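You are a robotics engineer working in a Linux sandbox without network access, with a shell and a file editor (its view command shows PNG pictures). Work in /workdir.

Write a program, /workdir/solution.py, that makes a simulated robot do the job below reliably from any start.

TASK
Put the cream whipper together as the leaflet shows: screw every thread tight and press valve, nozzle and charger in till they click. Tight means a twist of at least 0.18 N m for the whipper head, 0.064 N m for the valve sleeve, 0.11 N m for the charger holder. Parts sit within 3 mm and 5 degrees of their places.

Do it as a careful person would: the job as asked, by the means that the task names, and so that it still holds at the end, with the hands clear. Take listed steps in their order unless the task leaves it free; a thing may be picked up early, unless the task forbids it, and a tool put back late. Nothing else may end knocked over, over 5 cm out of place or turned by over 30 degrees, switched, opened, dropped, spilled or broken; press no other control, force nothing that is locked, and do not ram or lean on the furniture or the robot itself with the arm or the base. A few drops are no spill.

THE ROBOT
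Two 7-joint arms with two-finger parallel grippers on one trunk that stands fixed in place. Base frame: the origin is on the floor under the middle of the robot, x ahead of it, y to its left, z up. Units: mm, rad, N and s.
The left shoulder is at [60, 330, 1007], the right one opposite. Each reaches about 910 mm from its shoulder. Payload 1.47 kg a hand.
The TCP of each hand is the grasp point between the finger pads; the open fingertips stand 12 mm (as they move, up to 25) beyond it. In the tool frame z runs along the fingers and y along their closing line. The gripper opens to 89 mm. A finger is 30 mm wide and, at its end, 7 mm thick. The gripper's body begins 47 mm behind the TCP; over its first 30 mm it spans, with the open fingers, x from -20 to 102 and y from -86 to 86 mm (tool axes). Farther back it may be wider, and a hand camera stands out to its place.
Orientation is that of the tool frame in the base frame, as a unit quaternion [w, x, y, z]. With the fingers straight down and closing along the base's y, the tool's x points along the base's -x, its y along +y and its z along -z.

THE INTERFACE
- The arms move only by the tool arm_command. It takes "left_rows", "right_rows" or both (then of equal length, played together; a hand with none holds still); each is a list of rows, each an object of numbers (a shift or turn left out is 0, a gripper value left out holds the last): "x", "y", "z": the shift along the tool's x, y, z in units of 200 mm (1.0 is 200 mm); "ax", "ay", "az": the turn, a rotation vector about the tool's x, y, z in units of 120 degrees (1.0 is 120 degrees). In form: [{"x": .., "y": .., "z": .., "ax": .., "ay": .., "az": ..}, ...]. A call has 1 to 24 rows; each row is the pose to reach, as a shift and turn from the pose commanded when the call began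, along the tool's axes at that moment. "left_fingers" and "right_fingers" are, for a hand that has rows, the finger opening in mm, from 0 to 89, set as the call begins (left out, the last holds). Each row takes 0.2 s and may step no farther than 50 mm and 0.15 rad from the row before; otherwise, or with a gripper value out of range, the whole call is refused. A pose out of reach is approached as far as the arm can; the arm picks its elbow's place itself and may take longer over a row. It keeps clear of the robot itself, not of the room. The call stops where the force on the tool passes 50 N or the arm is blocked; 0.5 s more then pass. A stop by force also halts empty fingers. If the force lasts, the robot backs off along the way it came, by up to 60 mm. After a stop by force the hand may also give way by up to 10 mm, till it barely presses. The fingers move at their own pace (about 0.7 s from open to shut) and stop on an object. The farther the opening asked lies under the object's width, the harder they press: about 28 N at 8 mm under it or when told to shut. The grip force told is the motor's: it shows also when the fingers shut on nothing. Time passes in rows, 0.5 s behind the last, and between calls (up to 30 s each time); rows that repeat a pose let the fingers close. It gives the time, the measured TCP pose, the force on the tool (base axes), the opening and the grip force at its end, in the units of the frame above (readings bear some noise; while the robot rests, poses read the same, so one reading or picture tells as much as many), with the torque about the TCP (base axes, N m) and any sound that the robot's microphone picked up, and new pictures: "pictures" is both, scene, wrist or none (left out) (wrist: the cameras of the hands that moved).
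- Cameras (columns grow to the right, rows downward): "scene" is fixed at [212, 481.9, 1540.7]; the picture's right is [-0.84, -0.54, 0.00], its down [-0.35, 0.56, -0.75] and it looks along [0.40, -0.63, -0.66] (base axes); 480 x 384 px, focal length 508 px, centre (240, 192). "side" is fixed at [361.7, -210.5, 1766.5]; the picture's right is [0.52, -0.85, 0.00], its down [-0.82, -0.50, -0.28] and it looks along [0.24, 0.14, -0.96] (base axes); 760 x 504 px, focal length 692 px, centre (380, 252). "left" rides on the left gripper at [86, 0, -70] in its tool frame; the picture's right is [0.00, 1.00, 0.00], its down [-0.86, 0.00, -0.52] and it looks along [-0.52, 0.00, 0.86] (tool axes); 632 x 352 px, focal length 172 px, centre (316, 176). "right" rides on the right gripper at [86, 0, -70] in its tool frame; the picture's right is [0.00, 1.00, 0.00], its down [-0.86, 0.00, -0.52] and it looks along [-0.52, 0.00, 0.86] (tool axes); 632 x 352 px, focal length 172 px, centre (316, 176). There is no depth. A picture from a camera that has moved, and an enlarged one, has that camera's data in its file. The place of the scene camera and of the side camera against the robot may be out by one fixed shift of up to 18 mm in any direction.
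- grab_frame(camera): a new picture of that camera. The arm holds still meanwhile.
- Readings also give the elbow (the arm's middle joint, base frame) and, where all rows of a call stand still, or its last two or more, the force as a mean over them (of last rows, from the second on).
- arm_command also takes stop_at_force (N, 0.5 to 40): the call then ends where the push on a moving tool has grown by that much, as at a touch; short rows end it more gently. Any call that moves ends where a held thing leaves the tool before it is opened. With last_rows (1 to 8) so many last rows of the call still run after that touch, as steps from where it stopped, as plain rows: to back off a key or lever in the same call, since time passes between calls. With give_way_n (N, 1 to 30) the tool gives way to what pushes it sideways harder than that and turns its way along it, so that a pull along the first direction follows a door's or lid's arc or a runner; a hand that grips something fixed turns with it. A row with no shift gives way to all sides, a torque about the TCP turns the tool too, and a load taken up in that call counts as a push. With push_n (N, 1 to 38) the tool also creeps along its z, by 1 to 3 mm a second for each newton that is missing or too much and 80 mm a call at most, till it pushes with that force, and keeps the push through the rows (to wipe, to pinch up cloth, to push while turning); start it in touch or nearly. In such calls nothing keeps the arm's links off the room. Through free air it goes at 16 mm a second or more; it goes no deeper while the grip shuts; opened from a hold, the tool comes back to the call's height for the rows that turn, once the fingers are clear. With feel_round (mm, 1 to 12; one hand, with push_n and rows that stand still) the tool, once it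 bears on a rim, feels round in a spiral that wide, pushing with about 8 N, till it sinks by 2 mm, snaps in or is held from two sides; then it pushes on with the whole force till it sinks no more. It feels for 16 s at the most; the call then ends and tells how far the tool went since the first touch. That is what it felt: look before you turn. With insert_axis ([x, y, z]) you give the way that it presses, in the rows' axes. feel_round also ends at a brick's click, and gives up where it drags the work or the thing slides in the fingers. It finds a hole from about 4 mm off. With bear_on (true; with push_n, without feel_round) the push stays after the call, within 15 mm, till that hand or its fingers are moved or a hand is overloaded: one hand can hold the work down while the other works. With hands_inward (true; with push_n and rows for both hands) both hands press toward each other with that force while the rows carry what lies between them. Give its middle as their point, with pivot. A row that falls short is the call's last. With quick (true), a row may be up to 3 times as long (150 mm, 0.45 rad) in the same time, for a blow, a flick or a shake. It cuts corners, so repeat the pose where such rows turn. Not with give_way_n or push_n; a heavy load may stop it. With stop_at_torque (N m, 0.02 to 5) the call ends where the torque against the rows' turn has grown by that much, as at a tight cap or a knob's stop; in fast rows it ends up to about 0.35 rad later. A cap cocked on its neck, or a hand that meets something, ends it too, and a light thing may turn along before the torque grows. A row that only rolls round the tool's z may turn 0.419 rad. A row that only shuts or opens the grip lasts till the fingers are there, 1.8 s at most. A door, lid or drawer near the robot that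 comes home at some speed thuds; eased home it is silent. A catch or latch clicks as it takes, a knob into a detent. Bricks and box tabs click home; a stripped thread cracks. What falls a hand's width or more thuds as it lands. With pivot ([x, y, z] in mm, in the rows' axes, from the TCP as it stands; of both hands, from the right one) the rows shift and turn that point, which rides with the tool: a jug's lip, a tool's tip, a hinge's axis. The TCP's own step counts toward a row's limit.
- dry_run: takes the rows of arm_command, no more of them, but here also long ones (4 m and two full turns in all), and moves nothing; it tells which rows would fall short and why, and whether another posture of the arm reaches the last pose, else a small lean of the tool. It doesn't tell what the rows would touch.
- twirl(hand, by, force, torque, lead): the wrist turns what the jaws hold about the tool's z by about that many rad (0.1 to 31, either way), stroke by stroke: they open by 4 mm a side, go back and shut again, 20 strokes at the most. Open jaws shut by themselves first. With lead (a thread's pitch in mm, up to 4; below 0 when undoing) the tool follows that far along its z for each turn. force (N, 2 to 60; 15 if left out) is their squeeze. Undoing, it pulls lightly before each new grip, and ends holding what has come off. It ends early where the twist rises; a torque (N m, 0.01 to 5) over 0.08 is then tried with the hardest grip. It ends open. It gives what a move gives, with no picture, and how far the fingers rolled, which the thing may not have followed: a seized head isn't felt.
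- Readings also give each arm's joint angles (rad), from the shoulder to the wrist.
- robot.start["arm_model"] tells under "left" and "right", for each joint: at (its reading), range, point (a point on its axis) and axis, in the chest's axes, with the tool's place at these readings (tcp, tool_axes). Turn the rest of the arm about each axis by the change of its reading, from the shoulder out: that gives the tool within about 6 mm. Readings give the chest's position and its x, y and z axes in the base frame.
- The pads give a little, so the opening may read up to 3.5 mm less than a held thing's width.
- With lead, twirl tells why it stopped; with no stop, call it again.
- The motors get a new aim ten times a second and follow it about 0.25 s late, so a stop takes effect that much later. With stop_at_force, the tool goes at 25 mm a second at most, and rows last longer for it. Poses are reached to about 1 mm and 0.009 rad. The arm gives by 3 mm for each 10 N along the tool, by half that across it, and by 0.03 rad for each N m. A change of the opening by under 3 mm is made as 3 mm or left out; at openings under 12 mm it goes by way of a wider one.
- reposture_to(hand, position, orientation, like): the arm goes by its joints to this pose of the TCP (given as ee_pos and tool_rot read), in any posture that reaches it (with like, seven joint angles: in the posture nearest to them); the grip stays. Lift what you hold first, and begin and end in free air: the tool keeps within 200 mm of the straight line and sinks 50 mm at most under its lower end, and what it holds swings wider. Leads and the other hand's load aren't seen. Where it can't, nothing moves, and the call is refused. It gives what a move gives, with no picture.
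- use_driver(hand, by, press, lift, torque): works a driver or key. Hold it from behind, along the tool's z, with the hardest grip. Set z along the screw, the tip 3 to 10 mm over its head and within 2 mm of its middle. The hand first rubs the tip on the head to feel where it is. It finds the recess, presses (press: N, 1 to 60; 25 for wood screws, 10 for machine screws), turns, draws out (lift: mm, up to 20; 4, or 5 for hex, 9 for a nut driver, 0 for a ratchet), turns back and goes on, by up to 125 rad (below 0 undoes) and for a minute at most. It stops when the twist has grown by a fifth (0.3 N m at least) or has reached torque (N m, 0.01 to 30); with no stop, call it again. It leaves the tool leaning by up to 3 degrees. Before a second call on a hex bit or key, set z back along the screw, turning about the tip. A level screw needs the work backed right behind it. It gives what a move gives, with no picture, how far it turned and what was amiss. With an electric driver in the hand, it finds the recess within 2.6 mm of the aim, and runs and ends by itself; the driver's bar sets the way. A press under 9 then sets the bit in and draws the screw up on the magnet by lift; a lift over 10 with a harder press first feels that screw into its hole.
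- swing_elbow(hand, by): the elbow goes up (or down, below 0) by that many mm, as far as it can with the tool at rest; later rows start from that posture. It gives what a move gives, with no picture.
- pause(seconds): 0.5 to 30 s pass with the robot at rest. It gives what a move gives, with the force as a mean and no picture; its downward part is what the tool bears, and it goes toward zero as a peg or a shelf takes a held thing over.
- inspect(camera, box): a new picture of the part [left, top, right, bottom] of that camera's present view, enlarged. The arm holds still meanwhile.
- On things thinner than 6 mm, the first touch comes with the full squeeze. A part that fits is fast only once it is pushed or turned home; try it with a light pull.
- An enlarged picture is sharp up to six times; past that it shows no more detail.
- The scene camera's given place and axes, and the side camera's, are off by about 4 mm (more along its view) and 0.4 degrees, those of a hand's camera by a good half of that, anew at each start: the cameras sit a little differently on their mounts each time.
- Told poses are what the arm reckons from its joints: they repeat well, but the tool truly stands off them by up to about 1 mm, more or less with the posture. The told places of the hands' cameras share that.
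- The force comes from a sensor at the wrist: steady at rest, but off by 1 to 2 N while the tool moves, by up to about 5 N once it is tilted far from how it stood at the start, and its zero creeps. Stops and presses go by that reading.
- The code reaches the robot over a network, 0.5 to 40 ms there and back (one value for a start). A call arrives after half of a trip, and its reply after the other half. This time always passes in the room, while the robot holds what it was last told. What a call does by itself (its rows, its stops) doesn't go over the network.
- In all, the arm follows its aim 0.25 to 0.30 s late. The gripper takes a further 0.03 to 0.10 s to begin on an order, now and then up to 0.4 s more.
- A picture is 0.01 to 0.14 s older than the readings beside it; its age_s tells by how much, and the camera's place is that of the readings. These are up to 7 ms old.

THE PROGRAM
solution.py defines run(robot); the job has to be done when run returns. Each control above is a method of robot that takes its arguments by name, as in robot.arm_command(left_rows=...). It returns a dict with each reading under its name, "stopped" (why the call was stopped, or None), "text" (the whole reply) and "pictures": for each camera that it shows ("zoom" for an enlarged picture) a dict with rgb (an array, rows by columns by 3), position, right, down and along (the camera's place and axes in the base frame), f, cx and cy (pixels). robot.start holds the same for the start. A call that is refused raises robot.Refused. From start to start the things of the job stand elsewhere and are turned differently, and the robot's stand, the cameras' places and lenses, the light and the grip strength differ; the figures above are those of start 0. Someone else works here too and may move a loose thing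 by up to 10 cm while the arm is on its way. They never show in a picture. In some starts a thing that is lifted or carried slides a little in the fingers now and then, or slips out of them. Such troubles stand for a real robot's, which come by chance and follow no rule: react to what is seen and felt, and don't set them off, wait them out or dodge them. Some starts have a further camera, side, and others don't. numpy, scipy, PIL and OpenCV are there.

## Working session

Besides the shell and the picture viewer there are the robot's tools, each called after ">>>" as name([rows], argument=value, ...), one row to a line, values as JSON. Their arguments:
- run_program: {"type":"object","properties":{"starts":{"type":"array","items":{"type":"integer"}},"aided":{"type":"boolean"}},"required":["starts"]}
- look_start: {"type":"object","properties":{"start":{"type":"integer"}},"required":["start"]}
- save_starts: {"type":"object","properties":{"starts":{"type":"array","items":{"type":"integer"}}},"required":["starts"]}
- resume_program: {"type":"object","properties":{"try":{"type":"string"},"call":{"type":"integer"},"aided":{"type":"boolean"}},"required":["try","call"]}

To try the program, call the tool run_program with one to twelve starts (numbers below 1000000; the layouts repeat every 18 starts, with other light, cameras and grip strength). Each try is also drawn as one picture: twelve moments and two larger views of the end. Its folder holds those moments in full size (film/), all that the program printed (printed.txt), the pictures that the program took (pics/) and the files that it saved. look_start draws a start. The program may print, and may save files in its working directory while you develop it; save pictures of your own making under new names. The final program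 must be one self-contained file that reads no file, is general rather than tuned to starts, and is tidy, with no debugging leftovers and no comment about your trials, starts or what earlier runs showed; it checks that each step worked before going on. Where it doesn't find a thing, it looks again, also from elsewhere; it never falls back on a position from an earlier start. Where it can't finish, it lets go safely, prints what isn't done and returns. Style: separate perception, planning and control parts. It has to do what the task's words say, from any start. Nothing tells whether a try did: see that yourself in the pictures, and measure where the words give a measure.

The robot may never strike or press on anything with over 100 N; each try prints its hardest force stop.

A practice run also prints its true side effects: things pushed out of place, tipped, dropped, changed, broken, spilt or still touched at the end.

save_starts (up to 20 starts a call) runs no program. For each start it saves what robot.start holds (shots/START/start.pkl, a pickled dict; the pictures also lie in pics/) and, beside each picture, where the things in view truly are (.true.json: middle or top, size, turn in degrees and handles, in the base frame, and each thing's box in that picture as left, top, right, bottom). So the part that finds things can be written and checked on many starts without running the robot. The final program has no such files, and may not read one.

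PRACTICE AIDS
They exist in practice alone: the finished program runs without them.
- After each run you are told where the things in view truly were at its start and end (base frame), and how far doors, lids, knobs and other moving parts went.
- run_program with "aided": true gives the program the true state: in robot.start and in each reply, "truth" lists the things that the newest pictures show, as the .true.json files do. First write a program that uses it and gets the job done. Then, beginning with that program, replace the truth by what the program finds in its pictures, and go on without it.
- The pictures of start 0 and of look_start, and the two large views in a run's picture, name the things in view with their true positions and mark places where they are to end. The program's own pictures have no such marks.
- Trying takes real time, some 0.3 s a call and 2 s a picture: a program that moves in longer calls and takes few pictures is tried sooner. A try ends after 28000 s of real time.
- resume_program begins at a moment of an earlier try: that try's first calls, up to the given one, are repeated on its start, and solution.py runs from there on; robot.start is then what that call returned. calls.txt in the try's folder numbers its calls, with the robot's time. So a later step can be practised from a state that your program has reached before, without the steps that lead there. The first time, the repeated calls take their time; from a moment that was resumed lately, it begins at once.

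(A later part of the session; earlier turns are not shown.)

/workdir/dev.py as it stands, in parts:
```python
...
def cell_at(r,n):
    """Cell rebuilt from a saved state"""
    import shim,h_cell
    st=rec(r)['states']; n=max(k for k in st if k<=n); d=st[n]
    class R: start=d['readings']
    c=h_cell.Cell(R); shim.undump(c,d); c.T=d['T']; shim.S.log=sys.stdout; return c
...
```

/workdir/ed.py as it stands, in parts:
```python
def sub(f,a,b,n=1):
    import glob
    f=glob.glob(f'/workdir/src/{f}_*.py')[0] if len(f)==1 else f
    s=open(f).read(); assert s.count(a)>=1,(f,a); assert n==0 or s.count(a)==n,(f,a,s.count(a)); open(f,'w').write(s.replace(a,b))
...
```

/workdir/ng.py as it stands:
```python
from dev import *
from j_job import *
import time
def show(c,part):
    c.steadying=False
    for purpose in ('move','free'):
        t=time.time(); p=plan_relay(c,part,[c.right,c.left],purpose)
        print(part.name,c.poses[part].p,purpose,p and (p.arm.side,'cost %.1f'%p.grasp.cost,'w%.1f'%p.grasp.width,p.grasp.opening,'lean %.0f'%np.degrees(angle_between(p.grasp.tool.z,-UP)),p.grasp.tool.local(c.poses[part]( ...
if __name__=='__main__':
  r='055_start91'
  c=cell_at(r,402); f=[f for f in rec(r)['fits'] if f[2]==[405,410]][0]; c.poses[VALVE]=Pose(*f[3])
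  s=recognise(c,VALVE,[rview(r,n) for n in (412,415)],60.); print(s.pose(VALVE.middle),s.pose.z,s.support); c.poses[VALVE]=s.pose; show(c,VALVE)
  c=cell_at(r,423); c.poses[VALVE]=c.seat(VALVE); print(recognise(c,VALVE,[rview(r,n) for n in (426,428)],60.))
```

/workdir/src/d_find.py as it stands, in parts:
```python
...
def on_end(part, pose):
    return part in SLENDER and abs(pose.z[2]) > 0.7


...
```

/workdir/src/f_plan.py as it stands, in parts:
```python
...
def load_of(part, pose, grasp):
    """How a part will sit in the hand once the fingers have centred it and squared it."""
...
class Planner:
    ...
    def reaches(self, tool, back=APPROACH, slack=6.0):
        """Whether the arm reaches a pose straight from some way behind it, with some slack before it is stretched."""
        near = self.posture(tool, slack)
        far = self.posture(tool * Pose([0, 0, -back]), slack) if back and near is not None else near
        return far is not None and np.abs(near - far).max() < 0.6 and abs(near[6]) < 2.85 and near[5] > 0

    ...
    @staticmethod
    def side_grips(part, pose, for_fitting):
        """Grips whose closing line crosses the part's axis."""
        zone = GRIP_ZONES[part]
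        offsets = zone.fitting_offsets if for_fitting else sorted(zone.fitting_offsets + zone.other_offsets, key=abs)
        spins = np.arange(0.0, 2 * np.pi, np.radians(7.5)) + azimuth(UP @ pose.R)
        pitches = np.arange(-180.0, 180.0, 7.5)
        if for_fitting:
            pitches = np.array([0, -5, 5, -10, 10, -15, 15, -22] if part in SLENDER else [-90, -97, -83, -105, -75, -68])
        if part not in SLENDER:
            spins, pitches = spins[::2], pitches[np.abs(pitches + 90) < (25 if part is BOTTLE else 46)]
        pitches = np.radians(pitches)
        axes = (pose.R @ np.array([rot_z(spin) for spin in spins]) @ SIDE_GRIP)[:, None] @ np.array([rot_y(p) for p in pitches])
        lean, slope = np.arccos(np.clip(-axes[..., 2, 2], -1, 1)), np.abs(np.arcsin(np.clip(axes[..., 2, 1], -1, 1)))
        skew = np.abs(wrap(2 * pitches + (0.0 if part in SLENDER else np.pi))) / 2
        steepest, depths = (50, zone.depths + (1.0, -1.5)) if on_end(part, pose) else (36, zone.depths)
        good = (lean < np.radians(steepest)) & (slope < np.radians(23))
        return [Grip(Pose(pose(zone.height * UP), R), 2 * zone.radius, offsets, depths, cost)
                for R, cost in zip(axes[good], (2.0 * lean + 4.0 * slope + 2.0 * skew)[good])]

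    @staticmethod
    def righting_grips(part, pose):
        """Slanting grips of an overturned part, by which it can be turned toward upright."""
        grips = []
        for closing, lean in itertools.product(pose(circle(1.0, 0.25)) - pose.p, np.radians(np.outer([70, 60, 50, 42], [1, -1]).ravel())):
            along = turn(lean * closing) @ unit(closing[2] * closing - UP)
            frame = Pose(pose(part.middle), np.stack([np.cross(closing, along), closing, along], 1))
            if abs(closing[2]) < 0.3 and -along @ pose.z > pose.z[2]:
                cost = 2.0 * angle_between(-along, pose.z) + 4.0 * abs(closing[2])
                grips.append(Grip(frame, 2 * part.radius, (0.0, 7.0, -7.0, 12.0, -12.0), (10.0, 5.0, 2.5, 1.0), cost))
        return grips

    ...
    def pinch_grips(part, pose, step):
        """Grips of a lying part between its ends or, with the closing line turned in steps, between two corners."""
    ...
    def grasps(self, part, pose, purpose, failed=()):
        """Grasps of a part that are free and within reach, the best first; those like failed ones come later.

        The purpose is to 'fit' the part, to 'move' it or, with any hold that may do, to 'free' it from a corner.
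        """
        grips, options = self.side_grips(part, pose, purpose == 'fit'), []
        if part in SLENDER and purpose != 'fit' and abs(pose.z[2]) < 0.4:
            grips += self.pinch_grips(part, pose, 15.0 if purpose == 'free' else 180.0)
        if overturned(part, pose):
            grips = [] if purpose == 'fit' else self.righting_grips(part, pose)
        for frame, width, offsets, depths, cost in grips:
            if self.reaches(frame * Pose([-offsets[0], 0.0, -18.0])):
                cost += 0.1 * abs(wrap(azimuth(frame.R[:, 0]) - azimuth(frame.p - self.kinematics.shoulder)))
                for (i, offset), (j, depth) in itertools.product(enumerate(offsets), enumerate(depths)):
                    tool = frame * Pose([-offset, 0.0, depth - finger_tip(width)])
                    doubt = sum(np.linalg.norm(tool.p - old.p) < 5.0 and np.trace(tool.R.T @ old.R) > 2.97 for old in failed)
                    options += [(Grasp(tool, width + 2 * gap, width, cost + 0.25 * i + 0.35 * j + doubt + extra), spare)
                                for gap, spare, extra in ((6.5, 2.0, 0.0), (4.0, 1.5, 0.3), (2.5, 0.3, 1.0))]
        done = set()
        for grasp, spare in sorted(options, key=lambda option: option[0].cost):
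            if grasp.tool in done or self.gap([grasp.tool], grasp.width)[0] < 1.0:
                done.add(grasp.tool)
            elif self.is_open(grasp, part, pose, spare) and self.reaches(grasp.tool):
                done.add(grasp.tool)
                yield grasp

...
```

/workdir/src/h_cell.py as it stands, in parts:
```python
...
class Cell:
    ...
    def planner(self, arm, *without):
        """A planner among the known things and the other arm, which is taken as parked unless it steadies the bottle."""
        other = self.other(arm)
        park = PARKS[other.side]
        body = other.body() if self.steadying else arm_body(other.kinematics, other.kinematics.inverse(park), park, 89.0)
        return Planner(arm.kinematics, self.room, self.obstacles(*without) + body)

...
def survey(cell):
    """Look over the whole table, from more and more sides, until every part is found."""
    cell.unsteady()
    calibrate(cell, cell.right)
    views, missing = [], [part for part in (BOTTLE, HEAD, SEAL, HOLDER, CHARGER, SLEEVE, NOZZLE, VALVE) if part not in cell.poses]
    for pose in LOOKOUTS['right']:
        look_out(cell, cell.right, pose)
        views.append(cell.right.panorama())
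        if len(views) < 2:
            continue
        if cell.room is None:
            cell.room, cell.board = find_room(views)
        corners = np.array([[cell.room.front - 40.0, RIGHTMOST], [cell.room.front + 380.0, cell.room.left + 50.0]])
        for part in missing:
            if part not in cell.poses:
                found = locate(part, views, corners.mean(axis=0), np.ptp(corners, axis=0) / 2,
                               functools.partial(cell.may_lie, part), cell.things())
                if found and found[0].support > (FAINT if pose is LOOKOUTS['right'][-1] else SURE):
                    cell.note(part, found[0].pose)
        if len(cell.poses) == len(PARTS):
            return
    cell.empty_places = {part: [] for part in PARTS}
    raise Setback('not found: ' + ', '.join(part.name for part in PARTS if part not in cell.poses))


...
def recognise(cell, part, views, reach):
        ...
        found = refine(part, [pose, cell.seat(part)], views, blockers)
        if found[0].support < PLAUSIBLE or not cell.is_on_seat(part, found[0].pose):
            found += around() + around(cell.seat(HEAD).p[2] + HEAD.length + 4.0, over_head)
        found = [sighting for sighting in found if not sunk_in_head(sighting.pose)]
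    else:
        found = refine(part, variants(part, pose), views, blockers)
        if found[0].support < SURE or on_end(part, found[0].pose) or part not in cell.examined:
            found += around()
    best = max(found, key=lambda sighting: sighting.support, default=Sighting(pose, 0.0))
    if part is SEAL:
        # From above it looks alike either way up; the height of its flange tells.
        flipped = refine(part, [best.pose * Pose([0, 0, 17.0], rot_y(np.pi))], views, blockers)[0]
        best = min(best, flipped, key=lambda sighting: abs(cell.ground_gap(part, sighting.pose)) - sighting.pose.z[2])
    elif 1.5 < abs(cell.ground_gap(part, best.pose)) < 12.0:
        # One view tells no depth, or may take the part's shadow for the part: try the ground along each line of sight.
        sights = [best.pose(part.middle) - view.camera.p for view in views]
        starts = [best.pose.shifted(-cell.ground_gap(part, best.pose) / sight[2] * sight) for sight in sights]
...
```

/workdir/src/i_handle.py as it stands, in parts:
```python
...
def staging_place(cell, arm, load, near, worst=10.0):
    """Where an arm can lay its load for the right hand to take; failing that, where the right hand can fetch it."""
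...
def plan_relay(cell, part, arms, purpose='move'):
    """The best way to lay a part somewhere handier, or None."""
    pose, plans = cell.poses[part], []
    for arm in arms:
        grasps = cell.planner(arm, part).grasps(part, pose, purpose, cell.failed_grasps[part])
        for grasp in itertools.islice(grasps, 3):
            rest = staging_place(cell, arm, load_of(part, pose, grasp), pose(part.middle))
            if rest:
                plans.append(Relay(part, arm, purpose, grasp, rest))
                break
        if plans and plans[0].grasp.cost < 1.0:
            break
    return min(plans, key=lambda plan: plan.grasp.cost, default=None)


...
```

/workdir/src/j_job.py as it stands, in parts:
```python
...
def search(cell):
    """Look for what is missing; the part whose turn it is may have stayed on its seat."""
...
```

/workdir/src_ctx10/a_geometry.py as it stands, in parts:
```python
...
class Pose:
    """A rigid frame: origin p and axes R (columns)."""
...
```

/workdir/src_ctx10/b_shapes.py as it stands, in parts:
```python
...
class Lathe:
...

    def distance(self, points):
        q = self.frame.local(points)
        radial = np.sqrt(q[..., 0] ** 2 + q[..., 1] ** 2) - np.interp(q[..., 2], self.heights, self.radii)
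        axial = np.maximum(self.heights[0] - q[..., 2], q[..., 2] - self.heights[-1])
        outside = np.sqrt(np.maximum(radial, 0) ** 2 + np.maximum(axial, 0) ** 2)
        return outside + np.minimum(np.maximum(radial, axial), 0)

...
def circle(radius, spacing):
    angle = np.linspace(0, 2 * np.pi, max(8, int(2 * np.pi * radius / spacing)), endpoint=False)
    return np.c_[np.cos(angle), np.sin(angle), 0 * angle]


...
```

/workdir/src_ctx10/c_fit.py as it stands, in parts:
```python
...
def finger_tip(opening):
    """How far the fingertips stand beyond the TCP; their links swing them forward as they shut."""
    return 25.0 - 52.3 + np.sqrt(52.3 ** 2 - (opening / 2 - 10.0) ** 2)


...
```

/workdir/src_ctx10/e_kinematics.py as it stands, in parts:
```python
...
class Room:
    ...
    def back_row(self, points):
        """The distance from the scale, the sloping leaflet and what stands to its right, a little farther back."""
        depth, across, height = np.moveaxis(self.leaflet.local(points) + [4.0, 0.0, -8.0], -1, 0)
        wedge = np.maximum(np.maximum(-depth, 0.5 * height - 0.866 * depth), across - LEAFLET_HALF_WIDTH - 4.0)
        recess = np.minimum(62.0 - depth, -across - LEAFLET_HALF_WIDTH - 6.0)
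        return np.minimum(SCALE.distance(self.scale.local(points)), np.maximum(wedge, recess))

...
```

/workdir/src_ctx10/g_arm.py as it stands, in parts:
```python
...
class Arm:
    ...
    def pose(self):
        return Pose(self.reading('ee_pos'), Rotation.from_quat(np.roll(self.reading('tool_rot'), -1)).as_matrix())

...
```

```bash
cd /workdir && cat src/b_shapes.py | sed -n 150,233p; sed -n 1,140p src/d_find.py
```

```text
                       rows[:, 9] > 0, rows[:, 10].astype(int))


class Part(Shape):
    """A part of the whipper: on the whipper its z axis points up, and its origin is at its lower end."""

    def __init__(self, name, *solids):
        super().__init__(name, *solids)
        self.colour = solids[0].colour
        self.length, self.radius = float(solids[0].heights[-1]), float(solids[0].radii.max())
        self.middle = 0.5 * self.length * UP
        self.skin = self.surface(3.0)


class Squashed:
    """A soft part, pressed to some width along a direction."""

    def __init__(self, part, direction, width):
        self.part, self.middle = part, part.middle
        self.squash = np.eye(3) - (1.0 - width / (2 * part.radius)) * np.outer(direction, direction)

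    def outline(self, pose, eye, spacing):
        outline = self.part.outline(pose, eye, spacing)
        return outline._replace(points=pose.p + (outline.points - pose.p) @ self.squash,
                                tangents=unit(outline.tangents @ self.squash),
                                outward=unit(outline.outward @ np.linalg.inv(self.squash)))


class Assembly:
    """Parts joined into one body; members are (part, pose in the body's frame) pairs."""

    def __init__(self, members):
        self.members, self.middle = members, members[-1][1].p * UP

    def outline(self, pose, eye, spacing):
        pieces = []
        for part, place in self.members:
            outline = part.outline(pose * place, eye, spacing)
            for other, other_place in self.members:
                if other is not part and len(outline.points):
                    frame = pose * other_place
                    shown = ~other.hides(frame.local(outline.points), frame.local(eye))
                    outline = Outline(*(column[shown] for column in outline))
            pieces.append(outline)
        return Outline(*map(np.concatenate, zip(*pieces)))


COLOURS = ('red', 'blue', 'gold', 'black', 'white', 'steel', 'wood')
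VALVE_BOSS = np.array([-16.0, 0.0, 40.0])
CHARGER_BOSS = np.array([15.0, 0.0, 40.0])

BOTTLE = Part('bottle', Lathe('steel', [(0, 31), (100, 30.7), (118, 21), (135, 21)],
                              creases=[(10, 31), (100, 30.7), (135, 21)]),
              Lathe('black', [(135, 17), (135.1, 17)]))
SEAL = Part('seal', Lathe('red', [(0, 16.3), (7, 16.5), (7.01, 21), (10, 21)], creases=[(10, 12.5)]))
HEAD = Part('head', Lathe('steel', [(0, 28), (28, 27.7)], creases=[(0, 22.5), (28, 27.7)]),
            Lathe('gold', [(-12, 7), (-0.8, 7), (0, 6.3)], VALVE_BOSS),
            Lathe('gold', [(-12, 9), (-0.8, 9), (0, 8.3)], CHARGER_BOSS),
            rod('black', (0, 12, 31), (0, 33, 33), 3.2), rod('black', (0, 35, 30), (0, 45, 10), 3.2))
VALVE = Part('valve', Lathe('blue', [(0, 3), (1.3, 4), (10, 4), (10.01, 6.8), (21, 6.8), (22, 6)], creases=[(22, 5.6)]))
SLEEVE = Part('sleeve', Lathe('black', [(0, 11), (25, 11), (28, 10.3), (28.01, 5), (35, 5), (36, 4.2)]))
NOZZLE = Part('nozzle', Lathe('white', [(0, 9), (16, 9), (36, 5.8)], creases=[(36, 3.4)]))
CHARGER = Part('charger', Lathe('gold', [(0, 3.6), (0.7, 4.25), (8, 4.25), (8.01, 6), (16, 9), (56, 9),
                                         (62, 7), (65, 2.5)]))
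HOLDER = Part('holder', Lathe('black', [(0, 13.4), (70, 13.4), (75, 11)], creases=[(0, 10.5), (70, 13.4), (75, 11)]))
SLENDER = (VALVE, SLEEVE, NOZZLE, CHARGER, HOLDER)
PARTS = (BOTTLE, SEAL, HEAD) + SLENDER

# Where each part ends in the whipper's frame, and how far above that it first meets its mate.
Seat = namedtuple('Seat', 'place entry')
SEATS = {BOTTLE: Seat(Pose([0, 0, 0]), 0.0), SEAL: Seat(Pose([0, 0, 128]), 7.0), HEAD: Seat(Pose([0, 0, 120]), 18.0),
         VALVE: Seat(Pose([-16, 0, 150]), 10.0), SLEEVE: Seat(Pose([-16, 0, 148]), 24.0),
         NOZZLE: Seat(Pose([-16, 0, 176]), 8.0), CHARGER: Seat(Pose([15, 0, 152]), 8.0),
         HOLDER: Seat(Pose([15, 0, 148]), 69.0)}

BOARD = Shape('board', Block('wood', (-85, -105, 0), (85, 105, 10)),
              Lathe('wood', [(10, 10), (19.5, 10)], (55, 75, 0), creases=[(19.5, 4.6)]),
              Lathe('wood', [(10, 10), (19.5, 10)], (-55, 75, 0), creases=[(19.5, 4.6)]),
              Lathe('wood', [(10, 4.5), (16, 4.5)], (0, 75, 0)),
              Lathe('wood', [(10, 9.5), (28, 9.5)], (55, 15, 0), creases=[(28, 9.5)]))
SCALE = Shape('scale', Plate('white', [(13.5, 20), (18, 20)], (90, 65)))
LEAFLET_HALF_WIDTH = 210.0
LEAFLET = Shape('leaflet', Block('white', (0, -LEAFLET_HALF_WIDTH, 0), (4, LEAFLET_HALF_WIDTH, 297)))
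LEAFLET_SLOPE = Pose([0, 0, 4], rot_y(np.radians(30.0)))
from c_fit import *
# ---8<---
# ============================================================================ perception: finding things

Sighting = namedtuple('Sighting', 'pose support')
Mark = namedtuple('Mark', 'colour height middle_height masks')
TURNS = np.linspace(0, 2 * np.pi, 24, endpoint=False)

# The support that a part in plain view gets; shiny and black parts show their edges less well.
USUAL_SUPPORT = {BOTTLE: 0.62, SEAL: 0.95, HEAD: 0.78, VALVE: 0.93, SLEEVE: 0.7, NOZZLE: 0.9, CHARGER: 0.83, HOLDER: 0.73}
SURE, PLAUSIBLE, FAINT = 0.75, 0.52, 0.38


def finger_outline(view, side):
    """The tip, the inner edge and the outer edge of one open finger."""
    edges = [((15, 3, -1.6), (15, 6, -1.6), (0, 0, 1), 0.5), ((11, 0.4, -1), (-11, 0.4, -1), (0, -1, 0), 2.0),
             ((15, 7.5, -2), (15, 7.5, -18), (0, 1, 0), 2.0)]
    root, mirror = np.array([0, view.opening / 2, finger_tip(view.opening)]), np.array([1, side, 1])
    rows = np.vstack([segment((root + a) * mirror, (root + b) * mirror, out * mirror, spacing, False)
                      for a, b, out, spacing in edges])
    points, tangents = view.tool(rows[:, :3]), rows[:, 3:6] @ view.tool.R.T
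    normal = unit(np.cross(tangents, points - view.camera.p))
    normal *= np.sign(np.sum(normal @ view.tool.R * rows[:, 6:9], axis=1))[:, None]
    return Outline(points, tangents, normal, rows[:, 9] > 0, np.full(len(rows), COLOURS.index('black')))


def calibrate_mount(views):
    """The camera's true place on the hand, from a picture of each finger, and how well the fingers show."""
    mount = CAMERA_MOUNT
    outlines = [finger_outline(view, side) for view, side in zip(views, (1, -1))]
    for reach in (7.0, 4.0, 2.0, 1.0):
        motion = settle(outlines, views, views[0].camera.p, reach, spread(10.0, 1e-5), np.zeros(6))
        mount = mount.shifted(-motion[:3] @ views[0].tool.R)
        for view in views:
            view.camera = view.tool * mount
    marks = [edge_strengths(view, outline, np.linspace(-0.2, 0.2, 3)).max(axis=1) > 0.3
             for view, outline in zip(views, outlines)]
    return mount, float(np.mean(marks))


def level_map(views, grid, measure):
    """A measure of the tones at grid points, averaged over the views that see them."""
    seen = [view.sees(grid) for view in views]
    total = sum(measure(view.tone_at(grid)) * mask for view, mask in zip(views, seen))
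    return (total / np.maximum(sum(seen), 1)).astype(np.float32)


def saturation(tone):
    return tone[..., 0] + tone[..., 1]


def find_table(views):
    """Where the table's top begins (x) and where it ends on the left (y)."""
    def border(profiles):
        step = ndimage.convolve1d(profiles, [1.0] * 4 + [0.0] + [-1.0] * 4, axis=0, mode='nearest')
        return int(np.percentile(step, 35, axis=1).argmax())
    grid = level_grid((460.0, -120.0), (150.0, 240.0), 1.5, TABLE)
    front = grid[border(level_map(views, grid, saturation)), 0, 0]
    grid = level_grid((front + 130.0, 280.0), (120.0, 200.0), 1.5, TABLE)[:, ::-1]
    return front, grid[0, border(level_map(views, grid, saturation).T), 1]


def find_grey_edge(views, centre, half_size, length):
    """The frame at the middle of a straight stretch along which the wood gives way to something grey behind it."""
    best, spacing = [], 2.0
    for yaw in np.radians(np.arange(-8.0, 8.5, 1.0)):
        grid = Pose(np.r_[centre, 0.0], rot_z(yaw))(level_grid((0.0, 0.0), half_size, spacing, TABLE + 3.0))
        grey = ramp(-level_map(views, grid, saturation), 0.05, 0.3)
        step = ndimage.convolve1d(grey, [1.0] * 5 + [0.0] + [-1.0] * 5, axis=0, mode='nearest')
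        score = ndimage.uniform_filter1d(step, int(length / spacing), axis=1, mode='constant')
        place = grid[np.unravel_index(score.argmax(), score.shape)]
        best.append((score.max(), Pose(place - 3.0 * UP, rot_z(yaw))))
    return max(best, key=lambda entry: entry[0])[1]


def fit_level(shape, pose, views, reaches, blockers=()):
    """Refine the pose of a thing that stands flat on the table."""
    return fit(shape, pose, views, reaches, spread((reaches[0], reaches[0], 0.05), (1e-4, 1e-4, 0.01 * reaches[0])),
               blockers, 3.0)


def find_back_row(views, front, left):
    """The poses of the scale and of the leaflet's lower edge, which stands to its right."""
    leaflet = find_grey_edge(views, (front + 300.0, left - 450.0), (90.0, 320.0), 2 * LEAFLET_HALF_WIDTH)
    leaflet = fit_level(LEAFLET, leaflet * LEAFLET_SLOPE, views, (20.0, 10.0, 4.0)) * LEAFLET_SLOPE.inverse()
    end = leaflet.p[1] + LEAFLET_HALF_WIDTH
    scale = find_grey_edge(views, (front + 300.0, (left + end) / 2), (90.0, max(left - end, 40.0) / 2), 150.0)
    return fit_level(SCALE, scale * Pose([104.0, 0, 0]), views, (16.0, 8.0, 4.0)), leaflet


def find_board(views, centre, half_size):
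    """The parts board, by its four straight sides."""
    best, spacing = [], 2.0
    half = BOARD.solids[0].half[:2]
    for yaw in np.radians(np.arange(-12.0, 13.0, 2.0)):
        frame = Pose(np.r_[centre[:2], 0.0], rot_z(yaw))
        grid = frame(level_grid((0.0, 0.0), half_size + half, spacing, TABLE + 10.0))
        bright, score = level_map(views, grid, lambda tone: tone[..., 2]), 1.0
        for axis in (0, 1):
            edge = ndimage.maximum_filter1d(np.minimum(np.abs(np.gradient(bright, axis=axis)), 0.06), 2, axis)
            side = ndimage.uniform_filter1d(edge, int(2 * half[1 - axis] / spacing), 1 - axis)
            for sign in (1, -1):
                score = score * np.roll(side, sign * int(round(half[axis] / spacing)), axis)
        rim = (half / spacing).astype(int)
        inner = score[rim[0]:-rim[0], rim[1]:-rim[1]]
        place = grid[tuple(np.unravel_index(inner.argmax(), inner.shape) + rim)]
        best.append((inner.max(), Pose(place - 10.0 * UP, frame.R)))
    return fit_level(BOARD, max(best, key=lambda entry: entry[0])[1], views, (6.0, 3.0, 2.0))


def peaks(score, count, radius):
    """The highest separate peaks of a map."""
    score, found = score * (score == ndimage.maximum_filter(score, 2 * radius + 1)), []
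    while len(found) < count and score.max() > 0.1:
        row, column = np.unravel_index(score.argmax(), score.shape)
        found.append((row, column))
        score[max(row - radius, 0):row + radius + 1, max(column - radius, 0):column + radius + 1] = 0.0
    return found


def match(image, inside):
    """How well a colour map is filled inside a mask and empty just around it."""
    around = ndimage.binary_dilation(inside, iterations=4) & ~ndimage.binary_dilation(inside)
    return cv2.filter2D(image, -1, (inside / inside.sum() - 0.8 * around / around.sum()).astype(np.float32),
                        borderType=cv2.BORDER_CONSTANT)


def marks_of(part, patch, upset):
    """What shows of a part from straight above, for each way in which it usually rests, or rests when upset."""
    body, marker = part.solids[0], part.solids[-1 if part is BOTTLE else 0]
    lying = Mark(part.colour, part.radius, part.radius,
                 [(R, body.distance(patch @ R + part.middle) < 0) for R in (align(UP, heading(yaw)) for yaw in TURNS)])
    standing = Mark(marker.colour, part.length, part.length / 2,
                    [(np.eye(3), marker.distance(patch + (marker.heights[-1] - 0.01) * UP) < 0)])
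    if part is HEAD:
        bosses = Shape('bosses', *part.solids[1:3])
        upright = Mark('gold', 36.0, 14.0, [(R, bosses.distance(patch @ R + 36.0 * UP) < 0) for R in map(rot_z, TURNS[:12])])
        return [lying, Mark('steel', 40.0, 26.0, [(rot_y(np.pi), standing.masks[0][1])])] if upset else [upright]
    if upset:
        return [lying] if part is BOTTLE else []
```

```bash
cd /workdir && sed -n 140,261p src/d_find.py; cat > t_104.py <<'E'
from ng import *
c=cell_at('056_start104',412); c.steadying=False
print(c.room.leaflet.p, c.room.leaflet.R[:,0], c.room.front)
for p,q in c.poses.items(): print(p.name,q.p,q.z)
pl=c.planner(c.right,VALVE); pose=c.poses[VALVE]
print('back',c.room.back_row(pose(VALVE.skin)).min())
from collections import Counter
for nm,grips in (('side',pl.side_grips(VALVE,pose,False)),('pinch',pl.pinch_grips(VALVE,pose,15.))):
    cnt=Counter()
    for frame,width,offsets,depths,cost in grips:
        r=pl.reaches(frame*Pose([-offsets[0],0,-18.]))
        best=max(pl.gap([frame*Pose([-o,0,d-finger_tip(width)])],width+5)[0] for o in offsets for d in depths)
        cnt[r,best>1]+=1
    print(nm,cnt)
E
python t_104.py
```

```text
        return [lying] if part is BOTTLE else []
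    return [standing, lying] if part in SLENDER else [standing]


def guesses(part, views, centre, half_size, floor, allowed, upset):
    """Rough poses of a part from its colour, seen as if from straight above."""
    spacing, found = 1.5, []
    patch = level_grid((0.0, 0.0), 2 * [spacing * np.ceil(max(part.length / 2, part.radius) / spacing + 6)], spacing, 0.0)
    for mark in marks_of(part, patch, upset):
        grid = level_grid(centre[:2], half_size, spacing, floor + (0.0 if part is BOTTLE else 4.0) + mark.height)
        image = level_map(views, grid, lambda tone: likeness(tone)[..., COLOURS.index(mark.colour)])
        scores = np.array([match(image, inside) for _, inside in mark.masks])
        for row, column in peaks(scores.max(axis=0) * allowed(grid), 3, 8):
            R = mark.masks[scores[:, row, column].argmax()][0]
            middle = grid[row, column] + (mark.middle_height - mark.height) * UP
            found.append((scores[:, row, column].max(), Pose(middle - R @ part.middle, R)))
    return [pose for score, pose in found if score > 0.55 * max(score for score, _ in found)]


def on_end(part, pose):
    return part in SLENDER and abs(pose.z[2]) > 0.7


def overturned(part, pose):
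    return part not in SLENDER and pose.z[2] < 0.5


def levelled(part, pose):
    """A pose with its tilt set to the one at which the part rests on a level top, if that is close to it."""
    rises = np.array([1.0, -1.0, 0.0] + [-0.158] * (part is NOZZLE))
    rise = rises[np.abs(np.arcsin(rises) - np.arcsin(np.clip(pose.z[2], -1, 1))).argmin()]
    level = pose.turned(align(pose.z, rise * UP + np.sqrt(1 - rise ** 2) * heading(azimuth(pose.z))), pose(part.middle))
    return level if np.abs(level(part.skin) - pose(part.skin))[:, 2].max() < 2.4 else pose


def variants(part, pose):
    """Poses that look much like a pose, to be told apart by fitting each."""
    middle, lying = pose(part.middle), abs(pose.z[2]) < 0.7
    poses = [pose]
    if lying or part in SLENDER:
        poses.append(pose.turned(turn(np.pi * (UP if lying else heading(0.0))), middle))
    if part is HEAD:
        poses = [pose * Pose([0, 0, 0], rot_z(yaw)) for pose in poses for yaw in TURNS[::2]]
    elif part is SEAL:
        poses += [pose.turned(turn(0.45 * heading(yaw)), middle) for yaw in TURNS[::6]]
    elif part in SLENDER and lying:
        poses += variants(part, Pose(middle - part.radius * UP))
    return poses


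def wrong_way_round(pose, views):
    """From 0 to 1: how much the holder's ends speak against a pose. Its mouth is dark, its top is not."""
    doubts = [0.0]
    for view, (height, sign) in itertools.product(views, ((0.0, -1.0), (HOLDER.length, 1.0))):
        eye = pose.local(view.camera.p) - height * UP
        if sign * unit(eye)[2] > 0.28 and view.sees(pose(height * UP)):
            face = np.vstack([radius * circle(radius, 2.0) for radius in (3.0, 6.0)])
            wall = [HOLDER.radius * heading(azimuth(eye) + angle) - sign * depth * UP
                    for angle in np.linspace(-0.9, 0.9, 7) for depth in (8.0, 12.0, 16.0, 20.0)]
            face, wall = (view.tone_at(pose(np.add(points, height * UP)))[:, 2] for points in (face, wall))
            doubts.append(ramp(sign * (np.percentile(wall, 15) - np.percentile(face, 25) - 0.55), 0.0, 0.5))
    return max(doubts)


def credit(part, pose, views):
    """How likely a pose is: parts do not sink into the table and seldom stand up from it."""
    height = pose(part.skin)[:, 2].min() - TABLE
    doubt = 0.3 * ramp(-height, 3.5, 8.0) + 0.18 * ramp(abs(pose.z[2]), 0.3, 0.5) * (part in SLENDER and height < 50.0)
    return 1.0 - doubt - (0.3 * wrong_way_round(pose, views) if part is HOLDER else 0.0)


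def refine(part, starts, views, blockers):
    """Fits of a part from several starting poses, the best first, with their support as a share of the usual."""
    upset = overturned(part, starts[0])
    slack = spread((10, 10, 0.05), 1e-4) if part is BOTTLE and not upset else spread(8.0, 0.3)
    rough = [fit(part, pose, views, (14.0, 9.0, 4.0) if upset else (7.0, 4.0), slack, blockers, 3.0) for pose in starts]
    rough.sort(key=lambda pose: -support(part, pose, views, blockers, 3.0))
    fine = [fit(part, pose, views, (4.0, 2.0, 1.5), slack, blockers) for pose in rough[:4]]
    rated = [Sighting(pose, credit(part, pose, views) * support(part, pose, views, blockers) / USUAL_SUPPORT[part])
             for pose in fine]
    return sorted(rated, key=lambda sighting: -sighting.support)


def locate(part, views, centre, half_size, on_table, others, floor=TABLE):
    """Sightings of a part on a level rectangle, the best first; others are the things already known."""
    def vacant(points):
        apart = [shape.distance(pose.local(points)) > 0.6 * min(part.radius, part.length / 2) for shape, pose in others]
        return np.all([on_table(points)] + apart, axis=0)
    blockers = [(shape, pose) for shape, pose in others if shape.radius > 25.0]
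    found = []
    for upset in (False, True):
        if not any(sighting.support > SURE for sighting in found):
            for guess in guesses(part, views, centre, half_size + upset * part.length / 2, floor, vacant, upset):
                found += [sighting for sighting in refine(part, variants(part, guess), views, blockers)
                          if vacant(sighting.pose(part.middle))]
    return sorted(found, key=lambda sighting: -sighting.support)


def find_in_hand(part, held, view):
    """A part's pose in the frame of the tool that holds it; it may have slid or swung between the pads."""
    tool, anchor = view.tool, held(part.middle)
    shape = Squashed(part, tool.R[:, 1], view.opening + 1.0) if part is SEAL else part
    firm, loose = (spread((4.0, 0.4, 2.0), (0.01, swing, 0.15 if part is HEAD else 0.01), tool.R) for swing in (0.01, 0.15))
    swung = [held.turned(rot_y(swing), anchor) for swing in np.linspace(-1.4, 1.4, 9)]
    starts = [(held, firm, 1.0)] + [(held.shifted(slide), firm, 0.93) for slide in ([-7, 0, 0], [7, 0, 0], [0, 0, 5])]
    starts += [(pose.shifted([x, 0, z]), loose, 0.6 if x or z else 0.74)
               for pose, x, z in itertools.product(swung, (0, -8, 8), (0, -11, 11))]
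    fits = [fit(shape, tool * start, [view], (4.0, 2.0, 1.0), slack) for start, slack, _ in starts]
    heights = np.linspace(0.0, part.length, 25)
    thick = heights[np.interp(heights, part.solids[0].heights, part.solids[0].radii) > min(view.opening / 2, part.radius) - 0.4]

    def is_pinched(pose):
        axis = tool.local(pose(thick[:, None] * UP))
        return np.any((np.abs(axis[:, 0]) < 17.0) & (axis[:, 2] < finger_tip(view.opening)))

    marks = [trust * is_pinched(pose) * support(shape, pose, [view]) for pose, (_, _, trust) in zip(fits, starts)]
    best = fits[int(np.argmax(marks))]
    # One picture says little of depth: a shift along the line of sight counts only as far as one across it bears it out.
    sight, shift = unit(tool(anchor) - view.camera.p), best(part.middle) - tool(anchor)
    limit = 0.3 + np.linalg.norm(np.cross(sight, shift))
    best = best.shifted((np.clip(shift @ sight, -limit, limit) - shift @ sight) * sight)
    return Sighting(tool.inverse() * best, max(marks))
[ 800.1 -109.6  780. ] [1. 0. 0.] 496.0
sleeve [627.  -74.8 790.9] [-1.  -0.1  0. ]
bottle [ 626.  -292.6  780. ] [0. 0. 1.]
nozzle [641.  -16.5 791.4] [ 1.  -0.  -0.2]
charger [ 676.1 -221.7  784.6] [0.7 0.8 0.1]
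holder [ 587.2 -370.3  795.7] [ 0.7 -0.7 -0.1]
seal [ 626.  -292.6  908. ] [0. 0. 1.]
head [ 626.  -292.6  900. ] [0. 0. 1.]
valve [ 791.5 -290.9  786.7] [-1.   0.2 -0. ]
back 5.009408387707877
side Counter({(False, np.False_): 78, (np.True_, np.False_): 39, (False, np.True_): 1})
pinch Counter({(False, np.False_): 126, (np.True_, np.False_): 65, (False, np.True_): 1})
```

```bash
cd /workdir && cat gs.py; cat ed.py; cat build.py; cat sm.sh; cat fin.py; cat solution.py
```

```text
"""share of rest poses (beside leaflet / bottle / board) that have a grasp"""
import sys,time
from dev import *
from j_job import *
run,n,where,N=sys.argv[1],int(sys.argv[2]),sys.argv[3],int(sys.argv[4])
c=cell_at(run,n); c.steadying=False; rng=np.random.default_rng(0)
for p in c.loose(): c.poses.pop(p,None)
print('front',c.room.front,'leaflet',c.room.leaflet.p,'bottle',c.poses[BOTTLE].p)
for part in (VALVE,SLEEVE,NOZZLE,CHARGER,HOLDER):
    bad=[]; t0=time.time()
    for k in range(N):
        yaw=np.pi/2*rng.choice([1,-1])+rng.normal()*0.5 if where!='bottle' else rng.uniform(-3.2,3.2)
        R=align(UP,heading(yaw)); pose=Pose((TABLE+part.radius)*UP-R@part.middle,R); gap=rng.choice([0,0,3,8,15,25])
        if where=='leaflet':
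            y=rng.uniform(-190,170); pose=pose.shifted(c.room.leaflet([0,y,0])*[1,1,0]); pose=pose.shifted([-c.room.leaflet.local(pose(part.skin))[:,0].max()-gap,0,0])
        elif where=='recess':
            y=rng.uniform(-330,-230); pose=pose.shifted(c.room.leaflet([rng.uniform(-30,40),y,0])*[1,1,0])
        else:
            ob=(BOTTLE,c.poses[BOTTLE]) if where=='bottle' else (BOARD,c.board); d=heading(rng.uniform(-3.2,3.2)); pose=pose.shifted(ob[1].p*[1,1,0]+d*(40 if where=='bottle' else 70))
            while clearance(pose(part.skin),0.,[ob])<gap: pose=pose.shifted(0.5*d)
        c.poses[part]=pose; g=None
        for arm in (c.right,c.left):
            g=g or next(c.planner(arm,part).grasps(part,pose,'free'),None)
        if g is None: bad.append('g%d y%.0f a%.0f'%(gap,pose.p[1],np.degrees(wrap(2*(yaw-np.pi/2))/2)))
    c.poses.pop(part); print(part.name,len(bad),'/',N,'%.0fs'%(time.time()-t0),'; '.join(bad),flush=True)
def sub(f,a,b,n=1):
    import glob
    f=glob.glob(f'/workdir/src/{f}_*.py')[0] if len(f)==1 else f
    s=open(f).read(); assert s.count(a)>=1,(f,a); assert n==0 or s.count(a)==n,(f,a,s.count(a)); open(f,'w').write(s.replace(a,b))
def between(f,a,b,new):
    """replace from the start of a up to (not including) b"""
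    import glob
    f=glob.glob(f'/workdir/src/{f}_*.py')[0] if len(f)==1 else f
    s=open(f).read(); assert s.count(a)==1,(f,a,s.count(a)); i=s.index(a); j=s.index(b,i+1) if b else len(s); open(f,'w').write(s[:i]+new+s[j:])
"""python build.py [out] : concatenate src into one file"""
import glob,sys
fs=sorted(glob.glob('/workdir/src/[a-z]_*.py'))
out=open(fs[0]).read().rstrip()+'\n'
for f in fs[1:]:
    out+='\n\n'+open(f).read().split('# ---8<---\n')[1].strip('\n')+'\n'
open(sys.argv[1] if len(sys.argv)>1 else '/workdir/final.py','w').write(out)
print(len(out.split('\n')),'lines')
#!/bin/bash
# summary of a batch
cd /workdir; r=$(printf %03d $1)
python fin.py $1 | grep -v "bot z84[78] t0 sea z913 t0 hea z920 t0 val z941 t[01] sle z946 t0 noz z97[45] t[012] cha z96[34] t[012] hol z966 t0"
grep -E ">> (Setback|While|Not)|heard (thud|crack|pop)|lower False|PRESS|CRASH|BUTTER" runs/${r}_start*/log.txt | grep -v injected | sed "s/runs.${r}_start//; s/.log.txt: *[0-9]*//; s/>> Setback: //; s/stopped in row [0-9]* (\(.\).* hand): the held thing left the tool/slip \1/; s/BUTTER \([a-z]*\).*/B:\1/; s/in \[.*//" | cut -c1-90 | awk '{s=$1; $1=""; if(s!=p){printf "\n%s:",s; p=s}; printf "%s", $0}'; echo
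"""last seen truth of each run: python fin.py RUN"""
import sys,glob
from dev import *
for d in sorted(glob.glob(f'/workdir/runs/{int(sys.argv[1]):03d}_start*'),key=lambda d:int(d.split('start')[-1])):
    R=pk(d+'/dev.pkl'); T=R['views'][-1]['truth']
    print(d.split('_')[-1],' '.join('%s z%d t%d'%(k[:3],T[k]['centre'][2],T[k]['tilt']) for k in('bottle','seal','head','valve','sleeve','nozzle','charger','holder') if k in T))
import sys; sys.path.insert(0,'/workdir')
import shim
shim.butter()
def run(robot): shim.run(robot)
```

```bash
cd /workdir && cp -r src src_ctx11 && cat > e.py <<'E'
from ed import *
sub('f','''    def side_grips(part, pose, for_fitting):
        """Grips whose closing line crosses the part's axis."""
        zone = GRIP_ZONES[part]
''','''    def side_grips(part, pose, purpose):
        """Grips whose closing line crosses the part's axis."""
        zone, for_fitting = GRIP_ZONES[part], purpose == 'fit'
''')
sub('f','''        steepest, depths = (50, zone.depths + (1.0, -1.5)) if on_end(part, pose) else (36, zone.depths)
''','''        awkward = on_end(part, pose) or purpose == 'free'
        steepest, depths = (54, zone.depths + (1.0, -1.5)) if awkward else (36, zone.depths)
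''')
sub('f','''    def righting_grips(part, pose):
        """Slanting grips of an overturned part, by which it can be turned toward upright."""
        grips = []
        for closing, lean in itertools.product(pose(circle(1.0, 0.25)) - pose.p, np.radians(np.outer([70, 60, 50, 42], [1, -1]).ravel())):
            along''','''    def righting_grips(part, pose, purpose):
        """Slanting grips of an overturned part, by which it can be turned toward upright; to free it, any across it."""
        grips, leans = [], np.outer([70, 60, 50, 42] + [30, 15, 0] * (purpose == 'free'), [1, -1]).ravel()
        for closing, lean in itertools.product(pose(circle(1.0, 0.25)) - pose.p, np.radians(leans)):
            along''')
sub('f','''abs(closing[2]) < 0.3 and -along @ pose.z > pose.z[2]:''','''abs(closing[2]) < 0.3 and (purpose == 'free' or -along @ pose.z > pose.z[2]):''')
sub('f','''self.side_grips(part, pose, purpose == 'fit'), []''','''self.side_grips(part, pose, purpose), []''')
sub('f','''self.righting_grips(part, pose)''','''self.righting_grips(part, pose, purpose)''')
sub('i','''            rest = staging_place(cell, arm, load_of(part, pose, grasp), pose(part.middle))
''','''            rest = staging_place(cell, arm, load_of(part, pose, grasp), pose(part.middle), 25.0 if purpose == 'free' else 10.0)
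''')
sub('e','''    def distance(self, points):
        return np.minimum(np.minimum(self.table''','''    def admitted(self, part, sightings):
        """The sightings that don't lie deep in the back row, as those of the leaflet's drawings do."""
        return [seen for seen in sightings if self.back_row(seen.pose(part.skin)).min() > -12.0]

    def distance(self, points):
        return np.minimum(np.minimum(self.table''')
sub('h','''                if found and found[0].support > (FAINT''','''                found = cell.room.admitted(part, found)
                if found and found[0].support > (FAINT''')
sub('h','''    best = max(found, key=lambda sighting: sighting.support, default=Sighting(pose, 0.0))''','''    best = max(cell.room.admitted(part, found), key=lambda sighting: sighting.support, default=Sighting(pose, 0.0))''')
E
python e.py; cat > t_104.py <<'E'
from ng import *
c=cell_at('056_start104',412); show(c,VALVE)
c=cell_at('056_start109',456); show(c,HEAD)
E
python t_104.py; grep -n "see head" runs/056_start107/log.txt | cut -c1-150
```

```text
valve [ 791.5 -290.9  786.7] move None 1s
valve [ 791.5 -290.9  786.7] free ('right', 'cost 2.5', 'w13.6', 26.6, 'lean 15', array([ 4.8, -0. , 27.7]), array([ 716. , -324.5,  786.8])) 1s
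head [ 765.2 -185.1  818.7] move None 0s
head [ 765.2 -185.1  818.7] free ('right', 'cost 6.0', 'w56.0', 69.0, 'lean 15', array([ 7. ,  0. , 11.8]), array([ 716., -198.,  780.])) 1s
23:   63 #54   see head at [658.3 259.5 800. ] tilt0 az29 ERR[ 1.3 -0.5  0. ] t0 dyaw-0 s1.05 [52, 54]
33:  115 #86   see head at [657.6 260.1 800. ] tilt0 az28 ERR[ 0.6  0.1 -0. ] t0 dyaw-1 s1.01 [84, 86]
41:  147 #104   see head at [631.1  90.4 810. ] tilt0 az-106 ERR[ 1.1 -1.6 -0. ] t0 dyaw-1 s1.01 [102, 104]
43:  155 #108   see head at [630.7  91.9 810. ] tilt0 az-106 ERR[ 0.7 -0.1 -0. ] t0 dyaw-1 s1.04 [106, 108]
49:  180 #123   see head at [651.5 -61.2 800. ] tilt0 az-179 ERR[ 1.5 -1.2  0. ] t0 dyaw-0 s1.01 [121, 123]
123:  502 #313   see head at [650. -61. 800.] tilt0 az-180 ERR[ 0. -1. -0.] t0 dyaw-1 s0.99 [311, 313]
130:  537 #332   see head at [ 769.5 -299.5  816.8] tilt72 az-0 ERR[136.5  -2.5  10.8] t149 dyaw72 s0.81 [328, 332]
131:  552 #337   see head NONE [335, 337]
132:  568 #341   see head at [ 773.5 -275.5  810.7] tilt77 az-0 ERR[140.5  21.5   4.7] t149 dyaw-88 s0.53 [339, 341]
133:  582 #345   see head at [ 775.  -283.4  807. ] tilt79 az-0 ERR[142.   13.6   1. ] t149 dyaw-119 s0.56 [343, 345]
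137:  616 #357   see head NONE [355, 357]
138:  631 #361   see head at [ 635.3 -296.9  804.1] tilt149 az-81 ERR[ 2.3  0.1 -1.9] t149 dyaw15 s0.81 [359, 361]
139:  657 #366   see head at [ 633.3 -298.3  805.7] tilt150 az-77 ERR[ 0.3 -1.3 -0.3] t149 dyaw2 s0.87 [363, 366]
141:  679 #373   see head at [ 631.7 -298.2  806.4] tilt148 az-80 ERR[-1.3 -1.2  0.4] t149 dyaw-1 s0.95 [371, 373]
153:  737 #401   see head at [ 633.5 -298.4  805.7] tilt149 az-76 ERR[ 0.5 -1.4 -0.3] t149 dyaw-0 s0.90 [399, 401]
155:  760 #408   see head at [ 632.4 -297.4  806.6] tilt147 az-82 ERR[-0.6 -0.4  0.6] t149 dyaw-2 s0.92 [406, 408]
159:  774 #416   see head at [ 626.6 -281.6  796.2] tilt168 az-33 ERR[-6.4 15.4 -9.8] t149 dyaw-126 s0.73 [413, 416]
160:  786 #420   see head at [ 633.1 -298.2  805.5] tilt150 az-77 ERR[ 0.1 -1.2 -0.5] t149 dyaw-0 s0.85 [418, 420]
162:  806 #427   see head at [ 632.1 -297.1  805.5] tilt152 az-77 ERR[-0.9 -0.1 -0.5] t149 dyaw-2 s0.95 [425, 427]
165:  826 #435   see head at [ 633.2 -298.8  805.6] tilt149 az-77 ERR[ 0.2 -1.8 -0.4] t149 dyaw1 s0.89 [432, 435]
172:  882 #457   see head at [ 548.1 -405.6  805.8] tilt149 az-46 ERR[ 0.1 -0.6 -0.2] t149 dyaw-1 s0.95 [454, 457]
173:  890 #462   see head at [ 547.9 -405.6  805.7] tilt149 az-45 ERR[-0.1 -0.6 -0.3] t149 dyaw-1 s0.78 [459, 462]
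175:  902 #467   see head at [ 548.  -405.6  805.7] tilt149 az-45 ERR[ 0.  -0.6 -0.3] t149 dyaw-1 s0.78 [464, 467]
181:  934 #482   see head at [ 564.1 -456.6  800. ] tilt0 az-177 ERR[ 0.1 -0.6 -0. ] t0 dyaw-0 s1.00 [479, 482]
189:  966 #500   see head at [ 564.3 -456.6  800. ] tilt0 az-177 ERR[ 0.3 -0.6  0. ] t0 dyaw-0 s0.99 [498, 500]
196:  990 #516   see head at [ 574.3 -449.6  800. ] tilt0 az-108 ERR[ 0.3 -0.6  0. ] t0 dyaw0 s0.96 [514, 516]
204: 1025 #535   see head at [ 587.6 -315.9  929. ] tilt2 az-47 ERR[ 0.6 -0.9 -0. ] t0 dyaw0 s0.99 [533, 535]
209: 1124 #603   see head at [ 590.  -325.6  918.4] tilt3 az-116 ERR[-0.  -0.6 -1.6] t0 dyaw-2 s0.98 [601, 603]
```

```bash
cd /workdir && (timeout 550 python gs.py 056_start104 412 leaflet 16 > /tmp/a.txt &  timeout 550 python gs.py 056_start104 412 board 16 > /tmp/b.txt; wait); cat /tmp/a.txt /tmp/b.txt
```

```text
front 496.0 leaflet [ 800.1 -109.6  780. ] bottle [ 626.  -292.6  780. ]
valve 7 / 16 15s g8 y-274 a-4; g0 y18 a-15; g0 y-94 a-16; g0 y-299 a30; g0 y-77 a-19; g8 y48 a3; g3 y26 a-4
sleeve 1 / 16 8s g0 y-297 a-0
nozzle 4 / 16 10s g0 y-61 a18; g0 y-277 a-17; g0 y-289 a41; g0 y-82 a7
charger 1 / 16 8s g0 y-21 a-7
holder 0 / 16 4s 
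front 496.0 leaflet [ 800.1 -109.6  780. ] bottle [ 626.  -292.6  780. ]
valve 0 / 16 9s 
sleeve 0 / 16 6s 
nozzle 1 / 16 9s g25 y184 a40
charger 0 / 16 6s 
holder 0 / 16 7s 
```

```bash
cd /workdir && python build.py solution.py && cat > unused.py <<'E'
import ast,re,collections
s=open('solution.py').read(); t=ast.parse(s)
names=collections.Counter(re.findall(r'[A-Za-z_][A-Za-z_0-9]*',s))
for n in ast.walk(t):
    if isinstance(n,(ast.FunctionDef,ast.ClassDef)) and names[n.name]<2: print('unused def',n.name)
    if isinstance(n,(ast.Import,ast.ImportFrom)):
        for a in n.names:
            if names[a.asname or a.name]<2: print('unused import',a.name)
    if isinstance(n,ast.FunctionDef):
        st={x.id for x in ast.walk(n) if isinstance(x,ast.Name) and isinstance(x.ctx,ast.Store)}|{a.arg for a in n.args.args}
        ld={x.id for x in ast.walk(n) if isinstance(x,ast.Name) and isinstance(x.ctx,ast.Load)}
        for v in st-ld-{'_','self'}: print('unused var',n.name,v)
    if isinstance(n,ast.Attribute) and isinstance(n.ctx,ast.Store) and names[n.attr]<2: print('unused attr',n.attr)
for n in t.body:
    if isinstance(n,ast.Assign):
        for x in ast.walk(n.targets[0]):
            if isinstance(x,ast.Name) and names[x.id]<2: print('unused const',x.id)
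print('long lines',[(i+1,len(l)) for i,l in enumerate(s.split('\n')) if len(l)>124])
print([l for l in s.split('\n') if re.search(r'\b(trial|start \d|debug|earlier run|truth|open\(|pickle)',l)])
E
python unused.py; sed -n 1,30p solution.py; grep -n "#" solution.py | cut -c1-150
```

```text
2413 lines
unused def __mul__
unused def __call__
unused var curves eye
long lines [(657, 125), (769, 128), (1028, 128), (1088, 125), (1539, 130), (1648, 130), (1891, 127), (2174, 126)]
[]
import contextlib
import functools
import heapq
import itertools
import re
from collections import namedtuple

import numpy as np
import cv2
from scipy import ndimage
from scipy.spatial.transform import Rotation

UP = np.array([0.0, 0.0, 1.0])


def unit(v):
    v = np.asarray(v, float)
    return v / np.maximum(np.linalg.norm(v, axis=-1, keepdims=True), 1e-12)


def turn(vector):
    """Rotation matrix of a rotation vector."""
    return cv2.Rodrigues(np.asarray(vector, float))[0]


def turn_vector(matrix):
    return Rotation.from_matrix(matrix).as_rotvec()


def rot_y(angle):
97:# ============================================================================ shapes
312:# Where each part ends in the whipper's frame, and how far above that it first meets its mate.
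330:# ============================================================================ perception: pictures and model fitting
523:# ============================================================================ perception: finding things
529:# The support that a part in plain view gets; shiny and black parts show their edges less well.
777:    # One picture says little of depth: a shift along the line of sight counts only as far as one across it bears it out.
784:# ============================================================================ planning: arms and obstacles
944:# ============================================================================ planning: grasps, routes and places
1014:    # ------------------------------------------------------------------------ grasps
1148:    # ------------------------------------------------------------------------ looking
1167:    # ------------------------------------------------------------------------ routes
1316:# ============================================================================ control: one arm
1366:    # ------------------------------------------------------------------------ moving
1452:    # ------------------------------------------------------------------------ looking
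1484:# ============================================================================ control: the two arms and what they know
1624:# ============================================================================ control: looking
1760:        # From above it looks alike either way up; the height of its flange tells.
1764:        # One view tells no depth, or may take the part's shadow for the part: try the ground along each line of sight.
1834:# ============================================================================ planning: laying the parts out
1926:# ============================================================================ control: picking and placing
2074:# ============================================================================ control: fitting
2076:# tight is the twist asked for, step the turn between two measurings of it, tips the fingertips' height on the part,
2077:# lift what frees them between strokes.
2082:# For the parts that click: the fingertips' height for a pinch from above, and the lean in degrees that calls for one.
2228:            # The nozzle leaves room for a deep grip only while the fingers stand to both sides of it.
2291:# ============================================================================ the job
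2336:            # The work beside the nozzle may have knocked it askew, so it is checked once more.
```

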